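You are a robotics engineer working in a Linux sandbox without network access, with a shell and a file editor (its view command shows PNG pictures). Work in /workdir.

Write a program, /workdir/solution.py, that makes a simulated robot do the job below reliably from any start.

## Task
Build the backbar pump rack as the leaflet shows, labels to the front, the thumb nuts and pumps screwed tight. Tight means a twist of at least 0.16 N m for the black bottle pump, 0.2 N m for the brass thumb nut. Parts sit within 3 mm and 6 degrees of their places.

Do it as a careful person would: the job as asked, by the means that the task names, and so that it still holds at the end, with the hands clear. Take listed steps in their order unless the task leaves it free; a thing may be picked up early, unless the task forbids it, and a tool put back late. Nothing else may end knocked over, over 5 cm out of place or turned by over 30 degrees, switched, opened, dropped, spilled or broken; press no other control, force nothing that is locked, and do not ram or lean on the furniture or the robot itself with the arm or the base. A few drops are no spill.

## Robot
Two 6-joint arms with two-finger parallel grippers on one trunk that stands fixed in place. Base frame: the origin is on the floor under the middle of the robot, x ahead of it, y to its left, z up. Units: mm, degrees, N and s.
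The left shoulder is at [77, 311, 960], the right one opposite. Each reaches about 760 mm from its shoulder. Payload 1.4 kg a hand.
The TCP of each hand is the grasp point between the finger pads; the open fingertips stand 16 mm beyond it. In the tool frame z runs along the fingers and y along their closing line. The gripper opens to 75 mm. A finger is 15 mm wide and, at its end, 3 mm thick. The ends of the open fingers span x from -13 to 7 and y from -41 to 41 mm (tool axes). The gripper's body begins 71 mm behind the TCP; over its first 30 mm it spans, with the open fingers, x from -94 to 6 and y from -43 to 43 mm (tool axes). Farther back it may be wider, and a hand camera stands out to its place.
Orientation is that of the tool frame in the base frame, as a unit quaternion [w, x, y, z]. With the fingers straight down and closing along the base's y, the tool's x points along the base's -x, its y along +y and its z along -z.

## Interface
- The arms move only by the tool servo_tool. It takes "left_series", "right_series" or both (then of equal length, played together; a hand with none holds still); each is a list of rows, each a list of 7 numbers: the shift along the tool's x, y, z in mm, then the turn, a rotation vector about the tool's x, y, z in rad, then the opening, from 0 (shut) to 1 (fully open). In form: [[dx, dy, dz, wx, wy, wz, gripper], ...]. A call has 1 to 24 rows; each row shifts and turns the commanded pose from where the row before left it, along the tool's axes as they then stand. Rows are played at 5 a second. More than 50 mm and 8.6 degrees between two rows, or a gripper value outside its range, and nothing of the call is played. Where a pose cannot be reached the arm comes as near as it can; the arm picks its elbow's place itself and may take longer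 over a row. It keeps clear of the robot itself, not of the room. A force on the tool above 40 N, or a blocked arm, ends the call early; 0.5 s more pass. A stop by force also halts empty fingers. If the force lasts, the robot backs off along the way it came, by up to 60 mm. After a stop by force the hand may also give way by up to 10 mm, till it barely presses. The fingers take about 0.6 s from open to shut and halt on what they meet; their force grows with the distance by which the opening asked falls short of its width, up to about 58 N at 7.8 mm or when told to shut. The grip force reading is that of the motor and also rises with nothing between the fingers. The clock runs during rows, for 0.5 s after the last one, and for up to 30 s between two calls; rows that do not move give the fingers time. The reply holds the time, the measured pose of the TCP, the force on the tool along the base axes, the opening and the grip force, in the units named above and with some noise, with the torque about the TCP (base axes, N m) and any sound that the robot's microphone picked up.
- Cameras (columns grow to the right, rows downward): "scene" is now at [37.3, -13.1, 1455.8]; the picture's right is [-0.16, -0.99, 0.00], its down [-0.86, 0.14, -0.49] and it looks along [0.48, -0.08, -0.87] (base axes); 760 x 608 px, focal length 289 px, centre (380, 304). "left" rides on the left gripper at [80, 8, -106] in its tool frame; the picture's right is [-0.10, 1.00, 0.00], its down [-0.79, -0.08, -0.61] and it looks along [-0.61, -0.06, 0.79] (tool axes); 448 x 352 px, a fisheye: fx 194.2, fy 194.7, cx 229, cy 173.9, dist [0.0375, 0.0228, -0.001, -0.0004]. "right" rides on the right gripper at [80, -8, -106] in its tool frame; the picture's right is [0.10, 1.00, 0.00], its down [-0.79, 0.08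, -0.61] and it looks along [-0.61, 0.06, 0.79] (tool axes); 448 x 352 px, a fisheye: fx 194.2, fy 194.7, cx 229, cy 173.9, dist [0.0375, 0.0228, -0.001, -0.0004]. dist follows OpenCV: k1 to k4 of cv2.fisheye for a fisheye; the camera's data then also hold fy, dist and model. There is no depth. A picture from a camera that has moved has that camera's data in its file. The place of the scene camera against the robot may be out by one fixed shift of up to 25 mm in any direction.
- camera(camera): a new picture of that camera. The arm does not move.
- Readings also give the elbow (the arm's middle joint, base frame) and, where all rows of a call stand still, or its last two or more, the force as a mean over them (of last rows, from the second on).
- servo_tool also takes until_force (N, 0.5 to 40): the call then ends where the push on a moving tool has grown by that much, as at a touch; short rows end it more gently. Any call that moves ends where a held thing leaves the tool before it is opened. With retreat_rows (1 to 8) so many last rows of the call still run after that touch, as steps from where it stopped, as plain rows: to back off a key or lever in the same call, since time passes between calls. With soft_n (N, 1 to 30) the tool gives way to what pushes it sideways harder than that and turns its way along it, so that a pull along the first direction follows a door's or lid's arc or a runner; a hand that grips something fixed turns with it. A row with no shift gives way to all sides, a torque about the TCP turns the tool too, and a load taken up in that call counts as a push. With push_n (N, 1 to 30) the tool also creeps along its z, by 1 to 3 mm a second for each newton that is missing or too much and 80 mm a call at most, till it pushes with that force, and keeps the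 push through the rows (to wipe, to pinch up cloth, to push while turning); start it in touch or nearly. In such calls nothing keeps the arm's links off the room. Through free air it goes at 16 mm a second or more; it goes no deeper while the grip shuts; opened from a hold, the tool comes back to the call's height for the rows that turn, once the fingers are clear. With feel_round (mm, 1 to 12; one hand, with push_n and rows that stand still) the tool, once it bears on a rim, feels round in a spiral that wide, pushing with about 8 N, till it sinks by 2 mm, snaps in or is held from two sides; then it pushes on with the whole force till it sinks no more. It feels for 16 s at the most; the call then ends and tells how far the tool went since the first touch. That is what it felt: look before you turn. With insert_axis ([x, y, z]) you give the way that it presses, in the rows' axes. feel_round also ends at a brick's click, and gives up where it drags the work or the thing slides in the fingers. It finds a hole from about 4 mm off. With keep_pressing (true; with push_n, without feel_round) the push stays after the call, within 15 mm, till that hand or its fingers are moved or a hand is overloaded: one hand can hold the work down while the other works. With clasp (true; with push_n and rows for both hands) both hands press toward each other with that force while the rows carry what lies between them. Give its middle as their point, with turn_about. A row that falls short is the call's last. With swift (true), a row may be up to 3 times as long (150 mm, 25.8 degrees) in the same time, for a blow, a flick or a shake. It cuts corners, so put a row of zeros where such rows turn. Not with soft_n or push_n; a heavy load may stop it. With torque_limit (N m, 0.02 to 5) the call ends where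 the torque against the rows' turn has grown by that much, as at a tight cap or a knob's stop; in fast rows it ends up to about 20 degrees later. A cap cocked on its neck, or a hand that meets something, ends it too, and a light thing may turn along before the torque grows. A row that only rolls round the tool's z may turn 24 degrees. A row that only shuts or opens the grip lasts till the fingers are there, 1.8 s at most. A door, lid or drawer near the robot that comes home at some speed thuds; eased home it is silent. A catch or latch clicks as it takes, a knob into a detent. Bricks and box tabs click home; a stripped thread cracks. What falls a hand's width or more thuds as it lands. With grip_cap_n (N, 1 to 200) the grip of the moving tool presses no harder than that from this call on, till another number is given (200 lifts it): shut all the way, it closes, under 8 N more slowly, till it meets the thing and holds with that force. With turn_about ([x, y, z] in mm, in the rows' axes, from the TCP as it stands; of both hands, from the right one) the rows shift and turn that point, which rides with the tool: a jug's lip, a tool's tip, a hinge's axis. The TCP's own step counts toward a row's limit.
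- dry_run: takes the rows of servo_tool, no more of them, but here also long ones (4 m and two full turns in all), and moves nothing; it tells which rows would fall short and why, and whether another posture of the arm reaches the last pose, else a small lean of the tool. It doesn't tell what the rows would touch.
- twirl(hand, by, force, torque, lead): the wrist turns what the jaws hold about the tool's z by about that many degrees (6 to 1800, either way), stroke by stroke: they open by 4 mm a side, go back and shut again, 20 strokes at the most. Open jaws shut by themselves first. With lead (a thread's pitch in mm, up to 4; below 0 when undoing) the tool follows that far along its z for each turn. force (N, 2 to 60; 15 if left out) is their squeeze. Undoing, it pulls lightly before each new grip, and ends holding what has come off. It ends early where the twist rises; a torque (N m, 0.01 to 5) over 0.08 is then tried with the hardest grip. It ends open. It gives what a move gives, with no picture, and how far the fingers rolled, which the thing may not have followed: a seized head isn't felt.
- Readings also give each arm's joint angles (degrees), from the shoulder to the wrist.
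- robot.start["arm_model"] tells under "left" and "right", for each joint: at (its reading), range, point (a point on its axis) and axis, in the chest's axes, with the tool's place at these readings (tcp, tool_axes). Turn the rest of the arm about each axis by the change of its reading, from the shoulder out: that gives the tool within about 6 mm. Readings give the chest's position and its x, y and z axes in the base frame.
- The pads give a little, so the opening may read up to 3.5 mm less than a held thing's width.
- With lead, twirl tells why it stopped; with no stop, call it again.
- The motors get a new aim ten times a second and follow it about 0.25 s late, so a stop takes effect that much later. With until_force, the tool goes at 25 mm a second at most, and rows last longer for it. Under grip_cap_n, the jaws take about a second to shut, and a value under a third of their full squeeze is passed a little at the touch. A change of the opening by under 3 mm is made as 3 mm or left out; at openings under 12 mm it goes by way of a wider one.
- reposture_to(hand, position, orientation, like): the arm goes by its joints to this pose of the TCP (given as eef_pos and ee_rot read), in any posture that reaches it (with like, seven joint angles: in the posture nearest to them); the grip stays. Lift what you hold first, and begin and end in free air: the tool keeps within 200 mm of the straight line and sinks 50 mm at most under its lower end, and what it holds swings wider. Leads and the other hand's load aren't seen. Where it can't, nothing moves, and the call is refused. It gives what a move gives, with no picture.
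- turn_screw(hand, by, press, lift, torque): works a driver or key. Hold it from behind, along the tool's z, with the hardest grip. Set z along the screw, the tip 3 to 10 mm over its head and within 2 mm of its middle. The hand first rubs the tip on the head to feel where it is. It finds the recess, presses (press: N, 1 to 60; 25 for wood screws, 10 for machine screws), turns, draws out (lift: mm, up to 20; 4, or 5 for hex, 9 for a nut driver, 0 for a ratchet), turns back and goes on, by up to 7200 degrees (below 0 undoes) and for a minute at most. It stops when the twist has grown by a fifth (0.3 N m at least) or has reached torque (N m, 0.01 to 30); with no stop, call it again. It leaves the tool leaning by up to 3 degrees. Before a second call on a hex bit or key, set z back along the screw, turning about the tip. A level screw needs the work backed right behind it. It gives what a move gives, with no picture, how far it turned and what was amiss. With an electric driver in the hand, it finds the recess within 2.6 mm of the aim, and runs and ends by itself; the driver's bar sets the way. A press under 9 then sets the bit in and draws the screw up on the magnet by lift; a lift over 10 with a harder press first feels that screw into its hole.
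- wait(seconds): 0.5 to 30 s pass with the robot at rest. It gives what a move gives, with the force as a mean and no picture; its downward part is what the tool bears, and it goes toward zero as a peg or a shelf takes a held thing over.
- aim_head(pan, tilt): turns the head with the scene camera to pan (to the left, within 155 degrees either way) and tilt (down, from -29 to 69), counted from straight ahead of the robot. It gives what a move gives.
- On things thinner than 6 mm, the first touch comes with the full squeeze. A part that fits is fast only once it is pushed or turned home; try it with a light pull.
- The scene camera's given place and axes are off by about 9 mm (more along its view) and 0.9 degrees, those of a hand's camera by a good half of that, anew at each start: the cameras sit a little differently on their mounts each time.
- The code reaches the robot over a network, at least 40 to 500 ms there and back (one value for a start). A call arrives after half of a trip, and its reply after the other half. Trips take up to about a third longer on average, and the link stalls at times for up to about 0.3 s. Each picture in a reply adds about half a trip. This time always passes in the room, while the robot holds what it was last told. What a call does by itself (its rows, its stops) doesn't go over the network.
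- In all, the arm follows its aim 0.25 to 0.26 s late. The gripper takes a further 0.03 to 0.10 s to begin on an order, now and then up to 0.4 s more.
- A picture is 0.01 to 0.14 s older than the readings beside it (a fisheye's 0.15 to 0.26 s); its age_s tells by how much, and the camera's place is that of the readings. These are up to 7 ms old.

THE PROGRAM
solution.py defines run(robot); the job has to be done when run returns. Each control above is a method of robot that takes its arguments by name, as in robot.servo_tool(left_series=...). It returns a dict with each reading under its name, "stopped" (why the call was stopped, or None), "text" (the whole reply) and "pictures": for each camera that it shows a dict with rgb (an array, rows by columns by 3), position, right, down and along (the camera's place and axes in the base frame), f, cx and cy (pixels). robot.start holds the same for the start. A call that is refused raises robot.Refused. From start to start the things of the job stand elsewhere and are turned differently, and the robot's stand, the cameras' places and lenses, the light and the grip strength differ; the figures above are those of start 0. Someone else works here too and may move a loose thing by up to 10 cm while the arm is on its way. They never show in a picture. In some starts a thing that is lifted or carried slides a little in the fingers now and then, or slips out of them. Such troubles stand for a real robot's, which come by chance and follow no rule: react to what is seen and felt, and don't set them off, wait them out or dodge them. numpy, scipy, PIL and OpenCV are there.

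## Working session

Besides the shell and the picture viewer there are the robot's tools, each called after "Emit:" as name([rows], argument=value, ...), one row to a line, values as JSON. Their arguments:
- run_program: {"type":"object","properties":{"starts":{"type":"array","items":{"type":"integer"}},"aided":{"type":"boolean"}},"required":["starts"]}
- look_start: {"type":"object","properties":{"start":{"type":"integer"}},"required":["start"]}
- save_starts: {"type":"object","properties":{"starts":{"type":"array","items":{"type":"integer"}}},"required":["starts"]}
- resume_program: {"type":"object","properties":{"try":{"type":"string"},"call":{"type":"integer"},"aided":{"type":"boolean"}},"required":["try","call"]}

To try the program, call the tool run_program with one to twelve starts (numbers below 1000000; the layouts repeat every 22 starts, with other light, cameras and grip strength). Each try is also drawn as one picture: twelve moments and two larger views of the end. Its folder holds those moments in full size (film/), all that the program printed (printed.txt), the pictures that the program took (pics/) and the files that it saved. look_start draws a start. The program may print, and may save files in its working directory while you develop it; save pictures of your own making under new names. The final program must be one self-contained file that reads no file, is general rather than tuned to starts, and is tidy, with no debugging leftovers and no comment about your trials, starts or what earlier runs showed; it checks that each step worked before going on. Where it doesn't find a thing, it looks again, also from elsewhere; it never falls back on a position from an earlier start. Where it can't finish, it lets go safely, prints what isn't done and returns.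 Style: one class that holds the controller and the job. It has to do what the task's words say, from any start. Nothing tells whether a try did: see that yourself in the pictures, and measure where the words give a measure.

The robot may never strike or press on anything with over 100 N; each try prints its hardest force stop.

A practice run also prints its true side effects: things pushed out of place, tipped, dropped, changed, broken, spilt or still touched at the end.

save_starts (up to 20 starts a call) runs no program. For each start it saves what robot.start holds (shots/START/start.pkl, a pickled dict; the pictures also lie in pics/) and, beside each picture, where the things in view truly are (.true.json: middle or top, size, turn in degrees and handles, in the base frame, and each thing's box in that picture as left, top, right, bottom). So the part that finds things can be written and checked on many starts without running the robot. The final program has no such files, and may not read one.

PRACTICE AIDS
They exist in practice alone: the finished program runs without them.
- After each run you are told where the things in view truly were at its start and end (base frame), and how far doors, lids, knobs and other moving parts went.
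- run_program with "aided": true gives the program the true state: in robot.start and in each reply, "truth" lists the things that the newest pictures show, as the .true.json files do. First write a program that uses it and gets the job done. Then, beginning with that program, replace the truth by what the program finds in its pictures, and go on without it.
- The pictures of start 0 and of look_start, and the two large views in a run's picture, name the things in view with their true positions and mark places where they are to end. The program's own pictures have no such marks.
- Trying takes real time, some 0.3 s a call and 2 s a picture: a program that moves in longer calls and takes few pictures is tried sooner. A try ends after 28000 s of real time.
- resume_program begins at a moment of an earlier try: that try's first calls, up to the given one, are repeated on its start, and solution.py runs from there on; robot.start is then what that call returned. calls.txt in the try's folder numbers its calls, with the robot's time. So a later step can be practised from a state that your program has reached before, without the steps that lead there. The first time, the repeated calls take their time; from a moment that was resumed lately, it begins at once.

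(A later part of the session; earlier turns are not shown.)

Emit:
run_program(starts=[0,2,5,8,18,32,41,1,3,7,14,16], aided=true)

```text
start 0: the program ran to its end; ended at 1751 s after 873 calls; force stops 0; side effects: none; picture: runs/038_start0/film.png
truly, at the start (base frame, mm): purple backbar bottle middle [518.0, 163.0, 801.0], turned 148.0 degrees; purple name tag middle [405.0, 32.0, 763.0], turned -95.0 degrees; orange backbar bottle middle [572.0, 326.0, 801.0], turned -89.0 degrees; orange name tag middle [399.0, -40.0, 763.0], turned -95.0 degrees; green backbar bottle middle [749.0, 290.0, 801.0], turned 25.0 degrees; green name tag middle [411.0, 104.0, 763.0], turned -95.0 degrees; white keeper plate middle [549.0, -238.0, 756.0], turned -1.0 degrees; black drip pan middle [632.0, -324.0, 748.0], turned 3.0 degrees; steel drip grate middle [608.0, -409.0, 752.0], turned -10.0 degrees; black bottle pump middle [479.0, 248.0, 816.0], turned -90.0 degrees; black bottle pump middle [554.0, 248.0, 816.0], turned -90.0 degrees; black bottle pump middle [629.0, 248.0, 816.0], turned -90.0 degrees; brass thumb nut middle [400.0, -163.0, 746.0], turned -78.0 degrees; brass thumb nut middle [444.0, -368.0, 746.0], turned -118.0 degrees; wooden tag holder middle [405.0, 32.0, 748.0], turned -95.0 degrees; small yellow t-shirt middle [538.0, 558.0, 770.0], its own corners (two of the hem, then the upper outer ends) [[522.0, 593.0, 748.0], [520.0, 566.0, 741.0], [452.0, 501.0, 741.0], [638.0, 587.0, 741.0]], the middle of its top edge [563.0, 516.0, 741.0], 21% lying open
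truly, at the end (base frame, mm): purple backbar bottle middle [617.0, 37.0, 809.0], turned -89.0 degrees; purple name tag middle [401.0, 32.0, 763.0], turned -95.0 degrees; orange backbar bottle middle [617.0, -35.0, 809.0], turned 90.0 degrees; orange name tag middle [398.0, -40.0, 763.0], turned -95.0 degrees; green backbar bottle middle [618.0, -106.0, 809.0], turned 90.0 degrees; green name tag middle [411.0, 104.0, 763.0], turned -95.0 degrees; white keeper plate middle [617.0, -36.0, 850.0], turned -90.0 degrees; black drip pan middle [632.0, -324.0, 748.0], turned 3.0 degrees; steel drip grate middle [608.0, -409.0, 752.0], turned -10.0 degrees; brass thumb nut middle [509.0, -60.0, 766.0], turned -38.0 degrees; brass thumb nut middle [444.0, -368.0, 746.0], turned -118.0 degrees; steel pump rack middle [574.0, -35.0, 801.0], turned -90.0 degrees; wooden tag holder middle [405.0, 32.0, 748.0], turned -95.0 degrees; wooden plate rest middle [549.0, -238.0, 747.0], turned -91.0 degrees; leaflet middle [829.0, -49.0, 873.0], turned -90.0 degrees

start 2: the program ran to its end; ended at 1753 s after 775 calls; force stops 0; side effects: none; picture: runs/038_start2/film.png
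truly, at the start (base frame, mm): purple backbar bottle middle [727.0, 324.0, 801.0], turned -167.0 degrees; purple name tag middle [386.0, 82.0, 763.0], turned -85.0 degrees; orange backbar bottle middle [469.0, 212.0, 801.0], turned 139.0 degrees; orange name tag middle [393.0, 10.0, 763.0], turned -85.0 degrees; green backbar bottle middle [586.0, 205.0, 801.0], turned 84.0 degrees; green name tag middle [380.0, 154.0, 763.0], turned -85.0 degrees; white keeper plate middle [503.0, -169.0, 756.0], turned -1.0 degrees; black drip pan middle [533.0, -271.0, 748.0], turned -165.0 degrees; steel drip grate middle [554.0, -381.0, 752.0], turned 171.0 degrees; black bottle pump middle [429.0, 298.0, 816.0], turned -90.0 degrees; black bottle pump middle [504.0, 298.0, 816.0], turned -90.0 degrees; black bottle pump middle [579.0, 298.0, 816.0], turned -90.0 degrees; brass thumb nut middle [341.0, -253.0, 746.0], turned -73.0 degrees; brass thumb nut middle [356.0, -375.0, 746.0], turned -72.0 degrees; wooden tag holder middle [386.0, 82.0, 748.0], turned -85.0 degrees; wooden plate rest middle [503.0, -169.0, 747.0], turned -91.0 degrees
truly, at the end (base frame, mm): purple backbar bottle middle [567.0, 87.0, 809.0], turned -90.0 degrees; purple name tag middle [386.0, 82.0, 763.0], turned -85.0 degrees; orange backbar bottle middle [567.0, 15.0, 809.0], turned 91.0 degrees; orange name tag middle [393.0, 10.0, 763.0], turned -85.0 degrees; green backbar bottle middle [567.0, -57.0, 809.0], turned 91.0 degrees; green name tag middle [380.0, 154.0, 763.0], turned -85.0 degrees; white keeper plate middle [567.0, 15.0, 850.0], turned 90.0 degrees; black drip pan middle [533.0, -271.0, 748.0], turned -165.0 degrees; steel drip grate middle [554.0, -381.0, 752.0], turned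 171.0 degrees; black bottle pump middle [429.0, 298.0, 816.0], turned -90.0 degrees; black bottle pump middle [504.0, 298.0, 816.0], turned -90.0 degrees; black bottle pump middle [579.0, 298.0, 816.0], turned -90.0 degrees; brass thumb nut middle [498.0, 30.0, 754.0], turned -7.0 degrees; brass thumb nut middle [567.0, 138.0, 865.0], turned 9.0 degrees; steel pump rack middle [524.0, 15.0, 801.0], turned -90.0 degrees; leaflet middle [770.0, 42.0, 873.0], turned -86.0 degrees

start 5: the program ran to its end; ended at 1759 s after 792 calls; force stops 0; side effects: none; picture: runs/038_start5/film.png
truly, at the start (base frame, mm): purple backbar bottle middle [591.0, 315.0, 801.0], turned 39.0 degrees; purple name tag middle [425.0, -14.0, 763.0], turned -108.0 degrees; orange backbar bottle middle [755.0, 265.0, 801.0], turned 76.0 degrees; orange name tag middle [403.0, -83.0, 763.0], turned -108.0 degrees; green backbar bottle middle [507.0, 165.0, 801.0], turned -54.0 degrees; green name tag middle [447.0, 54.0, 763.0], turned -108.0 degrees; white keeper plate middle [550.0, -222.0, 756.0], turned -3.0 degrees; black drip pan middle [598.0, -299.0, 748.0], turned -1.0 degrees; steel drip grate middle [571.0, -411.0, 752.0], turned -29.0 degrees; black bottle pump middle [479.0, 248.0, 816.0], turned -90.0 degrees; black bottle pump middle [554.0, 248.0, 816.0], turned -90.0 degrees; black bottle pump middle [629.0, 248.0, 816.0], turned -90.0 degrees; brass thumb nut middle [455.0, -287.0, 746.0], turned -85.0 degrees; brass thumb nut middle [439.0, -372.0, 746.0], turned -103.0 degrees; wooden tag holder middle [425.0, -14.0, 748.0], turned -108.0 degrees; small yellow t-shirt middle [538.0, 558.0, 770.0], its own corners (two of the hem, then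 the upper outer ends) [[522.0, 593.0, 748.0], [520.0, 566.0, 741.0], [452.0, 501.0, 741.0], [638.0, 587.0, 741.0]], the middle of its top edge [563.0, 516.0, 741.0], 21% lying open
truly, at the end (base frame, mm): purple backbar bottle middle [617.0, 37.0, 809.0], turned 89.0 degrees; purple name tag middle [422.0, -12.0, 763.0], turned -108.0 degrees; orange backbar bottle middle [617.0, -35.0, 809.0], turned -90.0 degrees; orange name tag middle [398.0, -83.0, 763.0], turned -108.0 degrees; green backbar bottle middle [617.0, -108.0, 809.0], turned -90.0 degrees; green name tag middle [447.0, 54.0, 763.0], turned -108.0 degrees; white keeper plate middle [617.0, -35.0, 850.0], turned 90.0 degrees; black drip pan middle [598.0, -299.0, 748.0], turned -1.0 degrees; steel drip grate middle [571.0, -411.0, 752.0], turned -29.0 degrees; black bottle pump middle [479.0, 248.0, 816.0], turned -90.0 degrees; black bottle pump middle [555.0, 250.0, 816.0], turned -94.0 degrees; black bottle pump middle [629.0, 248.0, 816.0], turned -90.0 degrees; brass thumb nut middle [552.0, 45.0, 754.0], turned -162.0 degrees; brass thumb nut middle [439.0, -372.0, 746.0], turned -103.0 degrees; wooden tag holder middle [424.0, -14.0, 748.0], turned -108.0 degrees; steel pump rack middle [574.0, -35.0, 801.0], turned -90.0 degrees

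start 8: the program ran to its end; ended at 1751 s after 732 calls; force stops 0; side effects: none; picture: runs/038_start8/film.png
truly, at the start (base frame, mm): purple backbar bottle middle [562.0, 200.0, 801.0], turned -99.0 degrees; purple name tag middle [394.0, 52.0, 763.0], turned -100.0 degrees; orange backbar bottle middle [581.0, 376.0, 801.0], turned 179.0 degrees; orange name tag middle [382.0, -19.0, 763.0], turned -100.0 degrees; green backbar bottle middle [414.0, 219.0, 801.0], turned -129.0 degrees; green name tag middle [406.0, 123.0, 763.0], turned -100.0 degrees; white keeper plate middle [498.0, -166.0, 756.0], turned 5.0 degrees; black drip pan middle [580.0, -245.0, 748.0], turned 1.0 degrees; steel drip grate middle [518.0, -364.0, 752.0], turned -23.0 degrees; black bottle pump middle [429.0, 298.0, 816.0], turned -90.0 degrees; black bottle pump middle [504.0, 298.0, 816.0], turned -90.0 degrees; black bottle pump middle [579.0, 298.0, 816.0], turned -90.0 degrees; brass thumb nut middle [396.0, -233.0, 746.0], turned -88.0 degrees; brass thumb nut middle [367.0, -323.0, 746.0], turned -63.0 degrees; small yellow t-shirt middle [488.0, 608.0, 770.0], its own corners (two of the hem, then the upper outer ends) [[472.0, 643.0, 748.0], [470.0, 616.0, 741.0], [402.0, 551.0, 741.0], [588.0, 637.0, 741.0]], the middle of its top edge [513.0, 566.0, 741.0], 21% lying open
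truly, at the end (base frame, mm): purple backbar bottle middle [567.0, 87.0, 809.0], turned -90.0 degrees; purple name tag middle [396.0, 54.0, 763.0], turned -100.0 degrees; orange backbar bottle middle [568.0, 16.0, 809.0], turned 90.0 degrees; orange name tag middle [376.0, -18.0, 763.0], turned -100.0 degrees; green backbar bottle middle [567.0, -57.0, 809.0], turned 91.0 degrees; green name tag middle [405.0, 123.0, 763.0], turned -100.0 degrees; white keeper plate middle [567.0, 16.0, 850.0], turned 90.0 degrees; black drip pan middle [580.0, -245.0, 748.0], turned 1.0 degrees; steel drip grate middle [518.0, -364.0, 752.0], turned -23.0 degrees; black bottle pump middle [429.0, 298.0, 816.0], turned -90.0 degrees; black bottle pump middle [504.0, 298.0, 816.0], turned -90.0 degrees; black bottle pump middle [579.0, 298.0, 816.0], turned -90.0 degrees; brass thumb nut middle [515.0, -15.0, 754.0], turned -35.0 degrees; brass thumb nut middle [367.0, -323.0, 746.0], turned -63.0 degrees; small yellow t-shirt middle [488.0, 608.0, 770.0], its own corners (two of the hem, then the upper outer ends) [[472.0, 643.0, 748.0], [470.0, 616.0, 741.0], [402.0, 551.0, 741.0], [588.0, 637.0, 741.0]], the middle of its top edge [513.0, 566.0, 741.0], 21% lying open

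start 18: the program ran to its end; ended at 1422 s after 698 calls; force stops 0; side effects: none; picture: runs/038_start18/film.png
truly, at the start (base frame, mm): purple backbar bottle middle [676.0, -77.0, 801.0], turned -148.0 degrees; purple name tag middle [408.0, -282.0, 763.0], turned -149.0 degrees; orange backbar bottle middle [664.0, -308.0, 801.0], turned -120.0 degrees; orange name tag middle [346.0, -318.0, 763.0], turned -149.0 degrees; green backbar bottle middle [524.0, -146.0, 801.0], turned -10.0 degrees; green name tag middle [470.0, -245.0, 763.0], turned -149.0 degrees; white keeper plate middle [346.0, -510.0, 756.0], turned -44.0 degrees; black drip pan middle [272.0, -609.0, 748.0], turned -19.0 degrees; steel drip grate middle [189.0, -693.0, 752.0], turned 140.0 degrees; black bottle pump middle [620.0, -128.0, 816.0], turned -135.0 degrees; black bottle pump middle [673.0, -181.0, 816.0], turned -135.0 degrees; black bottle pump middle [726.0, -234.0, 816.0], turned -135.0 degrees; brass thumb nut middle [197.0, -498.0, 746.0], turned -149.0 degrees; brass thumb nut middle [143.0, -480.0, 746.0], turned -151.0 degrees; wooden tag holder middle [408.0, -282.0, 748.0], turned -149.0 degrees; wooden plate rest middle [346.0, -510.0, 747.0], turned -134.0 degrees
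truly, at the end (base frame, mm): purple backbar bottle middle [772.0, 85.0, 774.0], turned 77.0 degrees; purple name tag middle [406.0, -279.0, 763.0], turned -149.0 degrees; orange backbar bottle middle [518.0, -425.0, 809.0], turned -134.0 degrees; orange name tag middle [346.0, -318.0, 763.0], turned -149.0 degrees; green backbar bottle middle [466.0, -477.0, 809.0], turned 45.0 degrees; green name tag middle [471.0, -244.0, 763.0], turned -148.0 degrees; white keeper plate middle [468.0, -375.0, 757.0], turned 45.0 degrees; black drip pan middle [272.0, -609.0, 748.0], turned -19.0 degrees; steel drip grate middle [189.0, -693.0, 752.0], turned 140.0 degrees; black bottle pump middle [620.0, -128.0, 816.0], turned -135.0 degrees; black bottle pump middle [673.0, -181.0, 816.0], turned -135.0 degrees; black bottle pump middle [726.0, -234.0, 816.0], turned -135.0 degrees; brass thumb nut middle [197.0, -498.0, 746.0], turned -149.0 degrees; brass thumb nut middle [143.0, -480.0, 746.0], turned -151.0 degrees; wooden plate rest middle [346.0, -510.0, 747.0], turned -134.0 degrees; steel pump rack middle [487.0, -395.0, 801.0], turned -135.0 degrees

start 32: the program ran to its end; ended at 1748 s after 742 calls; force stops 0; side effects: none; picture: runs/038_start32/film.png
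truly, at the start (base frame, mm): purple backbar bottle middle [748.0, 210.0, 801.0], turned 41.0 degrees; purple name tag middle [369.0, 33.0, 763.0], turned -101.0 degrees; orange backbar bottle middle [353.0, 212.0, 801.0], turned -78.0 degrees; orange name tag middle [355.0, -38.0, 763.0], turned -101.0 degrees; green backbar bottle middle [519.0, 124.0, 801.0], turned -158.0 degrees; green name tag middle [382.0, 103.0, 763.0], turned -101.0 degrees; white keeper plate middle [470.0, -276.0, 756.0], turned 7.0 degrees; black drip pan middle [425.0, -484.0, 748.0], turned 179.0 degrees; steel drip grate middle [527.0, -393.0, 752.0], turned 177.0 degrees; black bottle pump middle [429.0, 198.0, 816.0], turned -90.0 degrees; black bottle pump middle [504.0, 198.0, 816.0], turned -90.0 degrees; black bottle pump middle [579.0, 198.0, 816.0], turned -90.0 degrees; brass thumb nut middle [349.0, -364.0, 746.0], turned -81.0 degrees; brass thumb nut middle [360.0, -422.0, 746.0], turned -78.0 degrees; small yellow t-shirt middle [488.0, 508.0, 770.0], its own corners (two of the hem, then the upper outer ends) [[472.0, 543.0, 748.0], [470.0, 516.0, 741.0], [402.0, 451.0, 741.0], [588.0, 537.0, 741.0]], the middle of its top edge [513.0, 466.0, 741.0], 21% lying open; wooden tag holder middle [369.0, 33.0, 748.0], turned -101.0 degrees
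truly, at the end (base frame, mm): purple backbar bottle middle [567.0, -13.0, 809.0], turned -89.0 degrees; purple name tag middle [368.0, 33.0, 763.0], turned -101.0 degrees; orange backbar bottle middle [567.0, -85.0, 809.0], turned 91.0 degrees; orange name tag middle [351.0, -38.0, 763.0], turned -101.0 degrees; green backbar bottle middle [566.0, -157.0, 809.0], turned 90.0 degrees; green name tag middle [377.0, 102.0, 763.0], turned -101.0 degrees; white keeper plate middle [496.0, -86.0, 757.0], turned 90.0 degrees; black drip pan middle [425.0, -484.0, 748.0], turned 179.0 degrees; steel drip grate middle [527.0, -393.0, 752.0], turned 177.0 degrees; black bottle pump middle [429.0, 198.0, 816.0], turned -90.0 degrees; black bottle pump middle [504.0, 198.0, 816.0], turned -90.0 degrees; black bottle pump middle [579.0, 198.0, 816.0], turned -90.0 degrees; brass thumb nut middle [349.0, -364.0, 746.0], turned -81.0 degrees; brass thumb nut middle [360.0, -422.0, 746.0], turned -78.0 degrees; small yellow t-shirt middle [488.0, 508.0, 770.0], its own corners (two of the hem, then the upper outer ends) [[472.0, 543.0, 748.0], [470.0, 516.0, 741.0], [402.0, 451.0, 741.0], [588.0, 537.0, 741.0]], the middle of its top edge [513.0, 466.0, 741.0], 21% lying open

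start 41: the program ran to its end; ended at 1753 s after 769 calls; force stops 0; side effects: none; picture: runs/038_start41/film.png
truly, at the start (base frame, mm): purple backbar bottle middle [369.0, 326.0, 801.0], turned -84.0 degrees; purple name tag middle [367.0, 119.0, 763.0], turned -88.0 degrees; orange backbar bottle middle [571.0, 299.0, 801.0], turned -115.0 degrees; orange name tag middle [369.0, 47.0, 763.0], turned -88.0 degrees; green backbar bottle middle [595.0, 465.0, 801.0], turned -82.0 degrees; green name tag middle [364.0, 191.0, 763.0], turned -88.0 degrees; white keeper plate middle [511.0, -62.0, 756.0], turned -1.0 degrees; black drip pan middle [544.0, -142.0, 748.0], turned -9.0 degrees; steel drip grate middle [523.0, -239.0, 752.0], turned 7.0 degrees; black bottle pump middle [429.0, 398.0, 816.0], turned -90.0 degrees; black bottle pump middle [504.0, 398.0, 816.0], turned -90.0 degrees; black bottle pump middle [579.0, 398.0, 816.0], turned -90.0 degrees; brass thumb nut middle [384.0, -142.0, 746.0], turned 130.0 degrees; brass thumb nut middle [382.0, -211.0, 746.0], turned 167.0 degrees; wooden tag holder middle [367.0, 119.0, 748.0], turned -88.0 degrees; steel pump rack middle [524.0, 115.0, 801.0], turned -90.0 degrees
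truly, at the end (base frame, mm): purple backbar bottle middle [567.0, 187.0, 809.0], turned -89.0 degrees; purple name tag middle [367.0, 119.0, 763.0], turned -88.0 degrees; orange backbar bottle middle [567.0, 115.0, 809.0], turned 91.0 degrees; orange name tag middle [369.0, 47.0, 763.0], turned -88.0 degrees; green backbar bottle middle [567.0, 43.0, 809.0], turned -90.0 degrees; green name tag middle [364.0, 191.0, 763.0], turned -88.0 degrees; white keeper plate middle [568.0, 115.0, 850.0], turned -90.0 degrees; black drip pan middle [544.0, -142.0, 748.0], turned -9.0 degrees; steel drip grate middle [523.0, -239.0, 752.0], turned 7.0 degrees; black bottle pump middle [429.0, 398.0, 816.0], turned -90.0 degrees; black bottle pump middle [504.0, 398.0, 816.0], turned -90.0 degrees; black bottle pump middle [579.0, 398.0, 816.0], turned -90.0 degrees; brass thumb nut middle [524.0, 126.0, 760.0], turned -114.0 degrees; brass thumb nut middle [382.0, -211.0, 746.0], turned 167.0 degrees; small yellow t-shirt middle [488.0, 708.0, 770.0], its own corners (two of the hem, then the upper outer ends) [[472.0, 743.0, 748.0], [470.0, 716.0, 741.0], [402.0, 651.0, 741.0], [588.0, 737.0, 741.0]], the middle of its top edge [513.0, 666.0, 741.0], 21% lying open; steel pump rack middle [524.0, 115.0, 801.0], turned -90.0 degrees

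start 1: the program ran to its end; ended at 1751 s after 829 calls; force stops 0; side effects: none; picture: runs/038_start1/film.png
truly, at the start (base frame, mm): purple backbar bottle middle [544.0, 145.0, 801.0], turned -5.0 degrees; purple name tag middle [352.0, 23.0, 763.0], turned -97.0 degrees; orange backbar bottle middle [641.0, 284.0, 801.0], turned -100.0 degrees; orange name tag middle [343.0, -48.0, 763.0], turned -97.0 degrees; green backbar bottle middle [446.0, 326.0, 801.0], turned -152.0 degrees; green name tag middle [360.0, 95.0, 763.0], turned -97.0 degrees; white keeper plate middle [421.0, -215.0, 756.0], turned -2.0 degrees; black drip pan middle [566.0, -313.0, 748.0], turned 2.0 degrees; steel drip grate middle [507.0, -420.0, 752.0], turned -7.0 degrees; black bottle pump middle [379.0, 248.0, 816.0], turned -90.0 degrees; black bottle pump middle [454.0, 248.0, 816.0], turned -90.0 degrees; black bottle pump middle [529.0, 248.0, 816.0], turned -90.0 degrees; brass thumb nut middle [301.0, -325.0, 746.0], turned -99.0 degrees; brass thumb nut middle [356.0, -314.0, 746.0], turned -72.0 degrees; wooden plate rest middle [421.0, -215.0, 747.0], turned -92.0 degrees; small yellow t-shirt middle [438.0, 558.0, 770.0], its own corners (two of the hem, then the upper outer ends) [[422.0, 593.0, 748.0], [420.0, 566.0, 741.0], [352.0, 501.0, 741.0], [538.0, 587.0, 741.0]], the middle of its top edge [463.0, 516.0, 741.0], 21% lying open
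truly, at the end (base frame, mm): purple backbar bottle middle [549.0, 141.0, 801.0], turned -6.0 degrees; purple name tag middle [409.0, 38.0, 766.0], turned -90.0 degrees; orange backbar bottle middle [516.0, -34.0, 809.0], turned -90.0 degrees; orange name tag middle [409.0, -35.0, 766.0], turned -90.0 degrees; green backbar bottle middle [517.0, -107.0, 809.0], turned 89.0 degrees; green name tag middle [359.0, 96.0, 763.0], turned -99.0 degrees; white keeper plate middle [421.0, -215.0, 756.0], turned -2.0 degrees; black drip pan middle [566.0, -313.0, 748.0], turned 2.0 degrees; steel drip grate middle [507.0, -420.0, 752.0], turned -7.0 degrees; black bottle pump middle [510.0, -34.0, 839.0], turned -90.0 degrees; black bottle pump middle [454.0, 248.0, 816.0], turned -90.0 degrees; black bottle pump middle [450.0, 149.0, 753.0], turned -121.0 degrees; brass thumb nut middle [301.0, -325.0, 746.0], turned -99.0 degrees; brass thumb nut middle [356.0, -314.0, 746.0], turned -72.0 degrees; leaflet middle [717.0, 2.0, 873.0], turned -88.0 degrees; steel pump rack middle [474.0, -35.0, 801.0], turned -90.0 degrees

start 3: the program ran to its end; ended at 1751 s after 720 calls; force stops 0; side effects: rack drip pan on the floor; picture: runs/038_start3/film.png
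truly, at the start (base frame, mm): purple backbar bottle middle [731.0, 281.0, 801.0], turned -17.0 degrees; purple name tag middle [378.0, 24.0, 763.0], turned -71.0 degrees; orange backbar bottle middle [348.0, 343.0, 801.0], turned -158.0 degrees; orange name tag middle [401.0, -44.0, 763.0], turned -71.0 degrees; green backbar bottle middle [653.0, 270.0, 801.0], turned -155.0 degrees; green name tag middle [355.0, 92.0, 763.0], turned -71.0 degrees; white keeper plate middle [502.0, -180.0, 756.0], turned -5.0 degrees; black drip pan middle [515.0, -383.0, 748.0], turned 177.0 degrees; steel drip grate middle [550.0, -306.0, 752.0], turned -2.0 degrees; black bottle pump middle [429.0, 298.0, 816.0], turned -90.0 degrees; black bottle pump middle [504.0, 298.0, 816.0], turned -90.0 degrees; black bottle pump middle [579.0, 298.0, 816.0], turned -90.0 degrees; brass thumb nut middle [349.0, -248.0, 746.0], turned 33.0 degrees; brass thumb nut middle [377.0, -360.0, 746.0], turned -100.0 degrees; wooden tag holder middle [378.0, 24.0, 748.0], turned -71.0 degrees; wooden plate rest middle [502.0, -180.0, 747.0], turned -95.0 degrees
truly, at the end (base frame, mm): purple backbar bottle middle [731.0, 281.0, 801.0], turned -17.0 degrees; purple name tag middle [477.0, 88.0, 758.0], turned -90.0 degrees; orange backbar bottle middle [567.0, 15.0, 809.0], turned 90.0 degrees; orange name tag middle [342.0, 349.0, 742.0], turned -1.0 degrees; green backbar bottle middle [567.0, -56.0, 809.0], turned 90.0 degrees; green name tag middle [354.0, 93.0, 763.0], turned -73.0 degrees; white keeper plate middle [502.0, -180.0, 756.0], turned -5.0 degrees; black drip pan middle [456.0, -68.0, 8.0], turned -52.0 degrees; steel drip grate middle [550.0, -306.0, 752.0], turned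 -2.0 degrees; black bottle pump middle [561.0, -56.0, 839.0], turned -90.0 degrees; black bottle pump middle [504.0, 298.0, 816.0], turned -90.0 degrees; black bottle pump middle [579.0, 298.0, 816.0], turned -90.0 degrees; brass thumb nut middle [349.0, -248.0, 746.0], turned 33.0 degrees; brass thumb nut middle [377.0, -360.0, 746.0], turned -100.0 degrees; small yellow t-shirt middle [488.0, 608.0, 770.0], its own corners (two of the hem, then the upper outer ends) [[472.0, 643.0, 748.0], [470.0, 616.0, 741.0], [402.0, 551.0, 741.0], [588.0, 637.0, 741.0]], the middle of its top edge [513.0, 566.0, 741.0], 21% lying open; wooden tag holder middle [375.0, 24.0, 748.0], turned -73.0 degrees

start 7: the program ran to its end; ended at 1752 s after 903 calls; force stops 0; side effects: none; picture: runs/038_start7/film.png
truly, at the start (base frame, mm): purple backbar bottle middle [512.0, 245.0, 801.0], turned -6.0 degrees; purple name tag middle [433.0, 49.0, 763.0], turned -103.0 degrees; orange backbar bottle middle [740.0, 381.0, 801.0], turned -129.0 degrees; orange name tag middle [417.0, -21.0, 763.0], turned -103.0 degrees; green backbar bottle middle [411.0, 222.0, 801.0], turned -129.0 degrees; green name tag middle [449.0, 119.0, 763.0], turned -103.0 degrees; white keeper plate middle [531.0, -126.0, 756.0], turned -5.0 degrees; black drip pan middle [575.0, -200.0, 748.0], turned 2.0 degrees; steel drip grate middle [591.0, -307.0, 752.0], turned 20.0 degrees; black bottle pump middle [479.0, 348.0, 816.0], turned -90.0 degrees; black bottle pump middle [554.0, 348.0, 816.0], turned -90.0 degrees; black bottle pump middle [629.0, 348.0, 816.0], turned -90.0 degrees; brass thumb nut middle [436.0, -187.0, 746.0], turned -97.0 degrees; brass thumb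 nut middle [429.0, -301.0, 746.0], turned -80.0 degrees; small yellow t-shirt middle [538.0, 658.0, 770.0], its own corners (two of the hem, then the upper outer ends) [[522.0, 693.0, 748.0], [520.0, 666.0, 741.0], [452.0, 601.0, 741.0], [638.0, 687.0, 741.0]], the middle of its top edge [563.0, 616.0, 741.0], 21% lying open
truly, at the end (base frame, mm): purple backbar bottle middle [512.0, 248.0, 802.0], turned -7.0 degrees; purple name tag middle [508.0, 137.0, 766.0], turned -90.0 degrees; orange backbar bottle middle [618.0, 66.0, 809.0], turned -90.0 degrees; orange name tag middle [510.0, 65.0, 766.0], turned -90.0 degrees; green backbar bottle middle [617.0, -7.0, 809.0], turned -91.0 degrees; green name tag middle [442.0, 123.0, 763.0], turned -103.0 degrees; white keeper plate middle [531.0, -126.0, 756.0], turned -5.0 degrees; black drip pan middle [553.0, 66.0, 756.0], turned 90.0 degrees; steel drip grate middle [559.0, 29.0, 765.0], turned 77.0 degrees; black bottle pump middle [612.0, 66.0, 839.0], turned -91.0 degrees; black bottle pump middle [554.0, 348.0, 816.0], turned -90.0 degrees; black bottle pump middle [629.0, 348.0, 816.0], turned -90.0 degrees; brass thumb nut middle [436.0, -187.0, 746.0], turned -97.0 degrees; brass thumb nut middle [429.0, -301.0, 746.0], turned -80.0 degrees; wooden tag holder middle [426.0, 53.0, 748.0], turned -103.0 degrees; steel pump rack middle [574.0, 65.0, 801.0], turned -90.0 degrees

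start 14: the program ran to its end; ended at 1751 s after 844 calls; force stops 0; side effects: none; picture: runs/038_start14/film.png
truly, at the start (base frame, mm): purple backbar bottle middle [466.0, 207.0, 801.0], turned -9.0 degrees; purple name tag middle [364.0, 46.0, 763.0], turned -102.0 degrees; orange backbar bottle middle [715.0, 301.0, 801.0], turned 113.0 degrees; orange name tag middle [348.0, -25.0, 763.0], turned -102.0 degrees; green backbar bottle middle [380.0, 232.0, 801.0], turned 73.0 degrees; green name tag middle [379.0, 116.0, 763.0], turned -102.0 degrees; white keeper plate middle [454.0, -184.0, 756.0], turned 1.0 degrees; black drip pan middle [530.0, -260.0, 748.0], turned 1.0 degrees; steel drip grate middle [511.0, -330.0, 752.0], turned -1.0 degrees; black bottle pump middle [429.0, 298.0, 816.0], turned -90.0 degrees; black bottle pump middle [504.0, 298.0, 816.0], turned -90.0 degrees; black bottle pump middle [579.0, 298.0, 816.0], turned -90.0 degrees; brass thumb nut middle [393.0, -270.0, 746.0], turned 151.0 degrees; brass thumb nut middle [361.0, -322.0, 746.0], turned -102.0 degrees; wooden plate rest middle [454.0, -184.0, 747.0], turned -89.0 degrees; wooden tag holder middle [364.0, 46.0, 748.0], turned -102.0 degrees
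truly, at the end (base frame, mm): purple backbar bottle middle [470.0, 207.0, 801.0], turned -7.0 degrees; purple name tag middle [381.0, 220.0, 758.0], turned 119.0 degrees; orange backbar bottle middle [568.0, 14.0, 809.0], turned 90.0 degrees; orange name tag middle [348.0, -25.0, 763.0], turned -102.0 degrees; green backbar bottle middle [567.0, -57.0, 809.0], turned 89.0 degrees; green name tag middle [378.0, 116.0, 763.0], turned -102.0 degrees; white keeper plate middle [454.0, -184.0, 756.0], turned 1.0 degrees; black drip pan middle [530.0, -260.0, 748.0], turned 1.0 degrees; steel drip grate middle [511.0, -330.0, 752.0], turned -1.0 degrees; black bottle pump middle [481.0, 121.0, 767.0], turned 174.0 degrees; black bottle pump middle [504.0, 298.0, 816.0], turned -90.0 degrees; black bottle pump middle [579.0, 298.0, 816.0], turned -90.0 degrees; brass thumb nut middle [393.0, -270.0, 746.0], turned 151.0 degrees; brass thumb nut middle [361.0, -322.0, 746.0], turned -102.0 degrees; wooden tag holder middle [363.0, 46.0, 748.0], turned -102.0 degrees; steel pump rack middle [524.0, 15.0, 801.0], turned -90.0 degrees

start 16: the program ran to its end; ended at 972 s after 495 calls; force stops 0; side effects: none; picture: runs/038_start16/film.png
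truly, at the start (base frame, mm): purple backbar bottle middle [514.0, 430.0, 801.0], turned 11.0 degrees; purple name tag middle [343.0, 79.0, 763.0], turned -86.0 degrees; orange backbar bottle middle [604.0, 343.0, 801.0], turned 55.0 degrees; orange name tag middle [349.0, 7.0, 763.0], turned -86.0 degrees; green backbar bottle middle [317.0, 288.0, 801.0], turned -98.0 degrees; green name tag middle [338.0, 151.0, 763.0], turned -86.0 degrees; white keeper plate middle [440.0, -119.0, 756.0], turned -1.0 degrees; black drip pan middle [473.0, -224.0, 748.0], turned 0.0 degrees; steel drip grate middle [518.0, -309.0, 752.0], turned 4.0 degrees; black bottle pump middle [379.0, 348.0, 816.0], turned -90.0 degrees; black bottle pump middle [454.0, 348.0, 816.0], turned -90.0 degrees; black bottle pump middle [529.0, 348.0, 816.0], turned -90.0 degrees; brass thumb nut middle [329.0, -187.0, 746.0], turned -64.0 degrees; brass thumb nut middle [285.0, -184.0, 746.0], turned -87.0 degrees; wooden tag holder middle [343.0, 79.0, 748.0], turned -86.0 degrees; wooden plate rest middle [440.0, -119.0, 747.0], turned -91.0 degrees
truly, at the end (base frame, mm): purple backbar bottle middle [514.0, 430.0, 801.0], turned 11.0 degrees; purple name tag middle [409.0, 137.0, 766.0], turned 90.0 degrees; orange backbar bottle middle [518.0, 65.0, 809.0], turned 90.0 degrees; orange name tag middle [409.0, 64.0, 766.0], turned 90.0 degrees; green backbar bottle middle [516.0, -6.0, 809.0], turned -90.0 degrees; green name tag middle [337.0, 152.0, 763.0], turned -87.0 degrees; white keeper plate middle [440.0, -119.0, 756.0], turned -1.0 degrees; black drip pan middle [473.0, -224.0, 748.0], turned 0.0 degrees; steel drip grate middle [518.0, -309.0, 752.0], turned 4.0 degrees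; black bottle pump middle [511.0, -6.0, 839.0], turned -89.0 degrees; black bottle pump middle [529.0, 348.0, 816.0], turned -90.0 degrees; brass thumb nut middle [329.0, -187.0, 746.0], turned -64.0 degrees; brass thumb nut middle [285.0, -184.0, 746.0], turned -87.0 degrees; wooden tag holder middle [340.0, 80.0, 748.0], turned -87.0 degrees; steel pump rack middle [474.0, 65.0, 801.0], turned -90.0 degrees; wooden plate rest middle [440.0, -119.0, 747.0], turned -91.0 degrees
```

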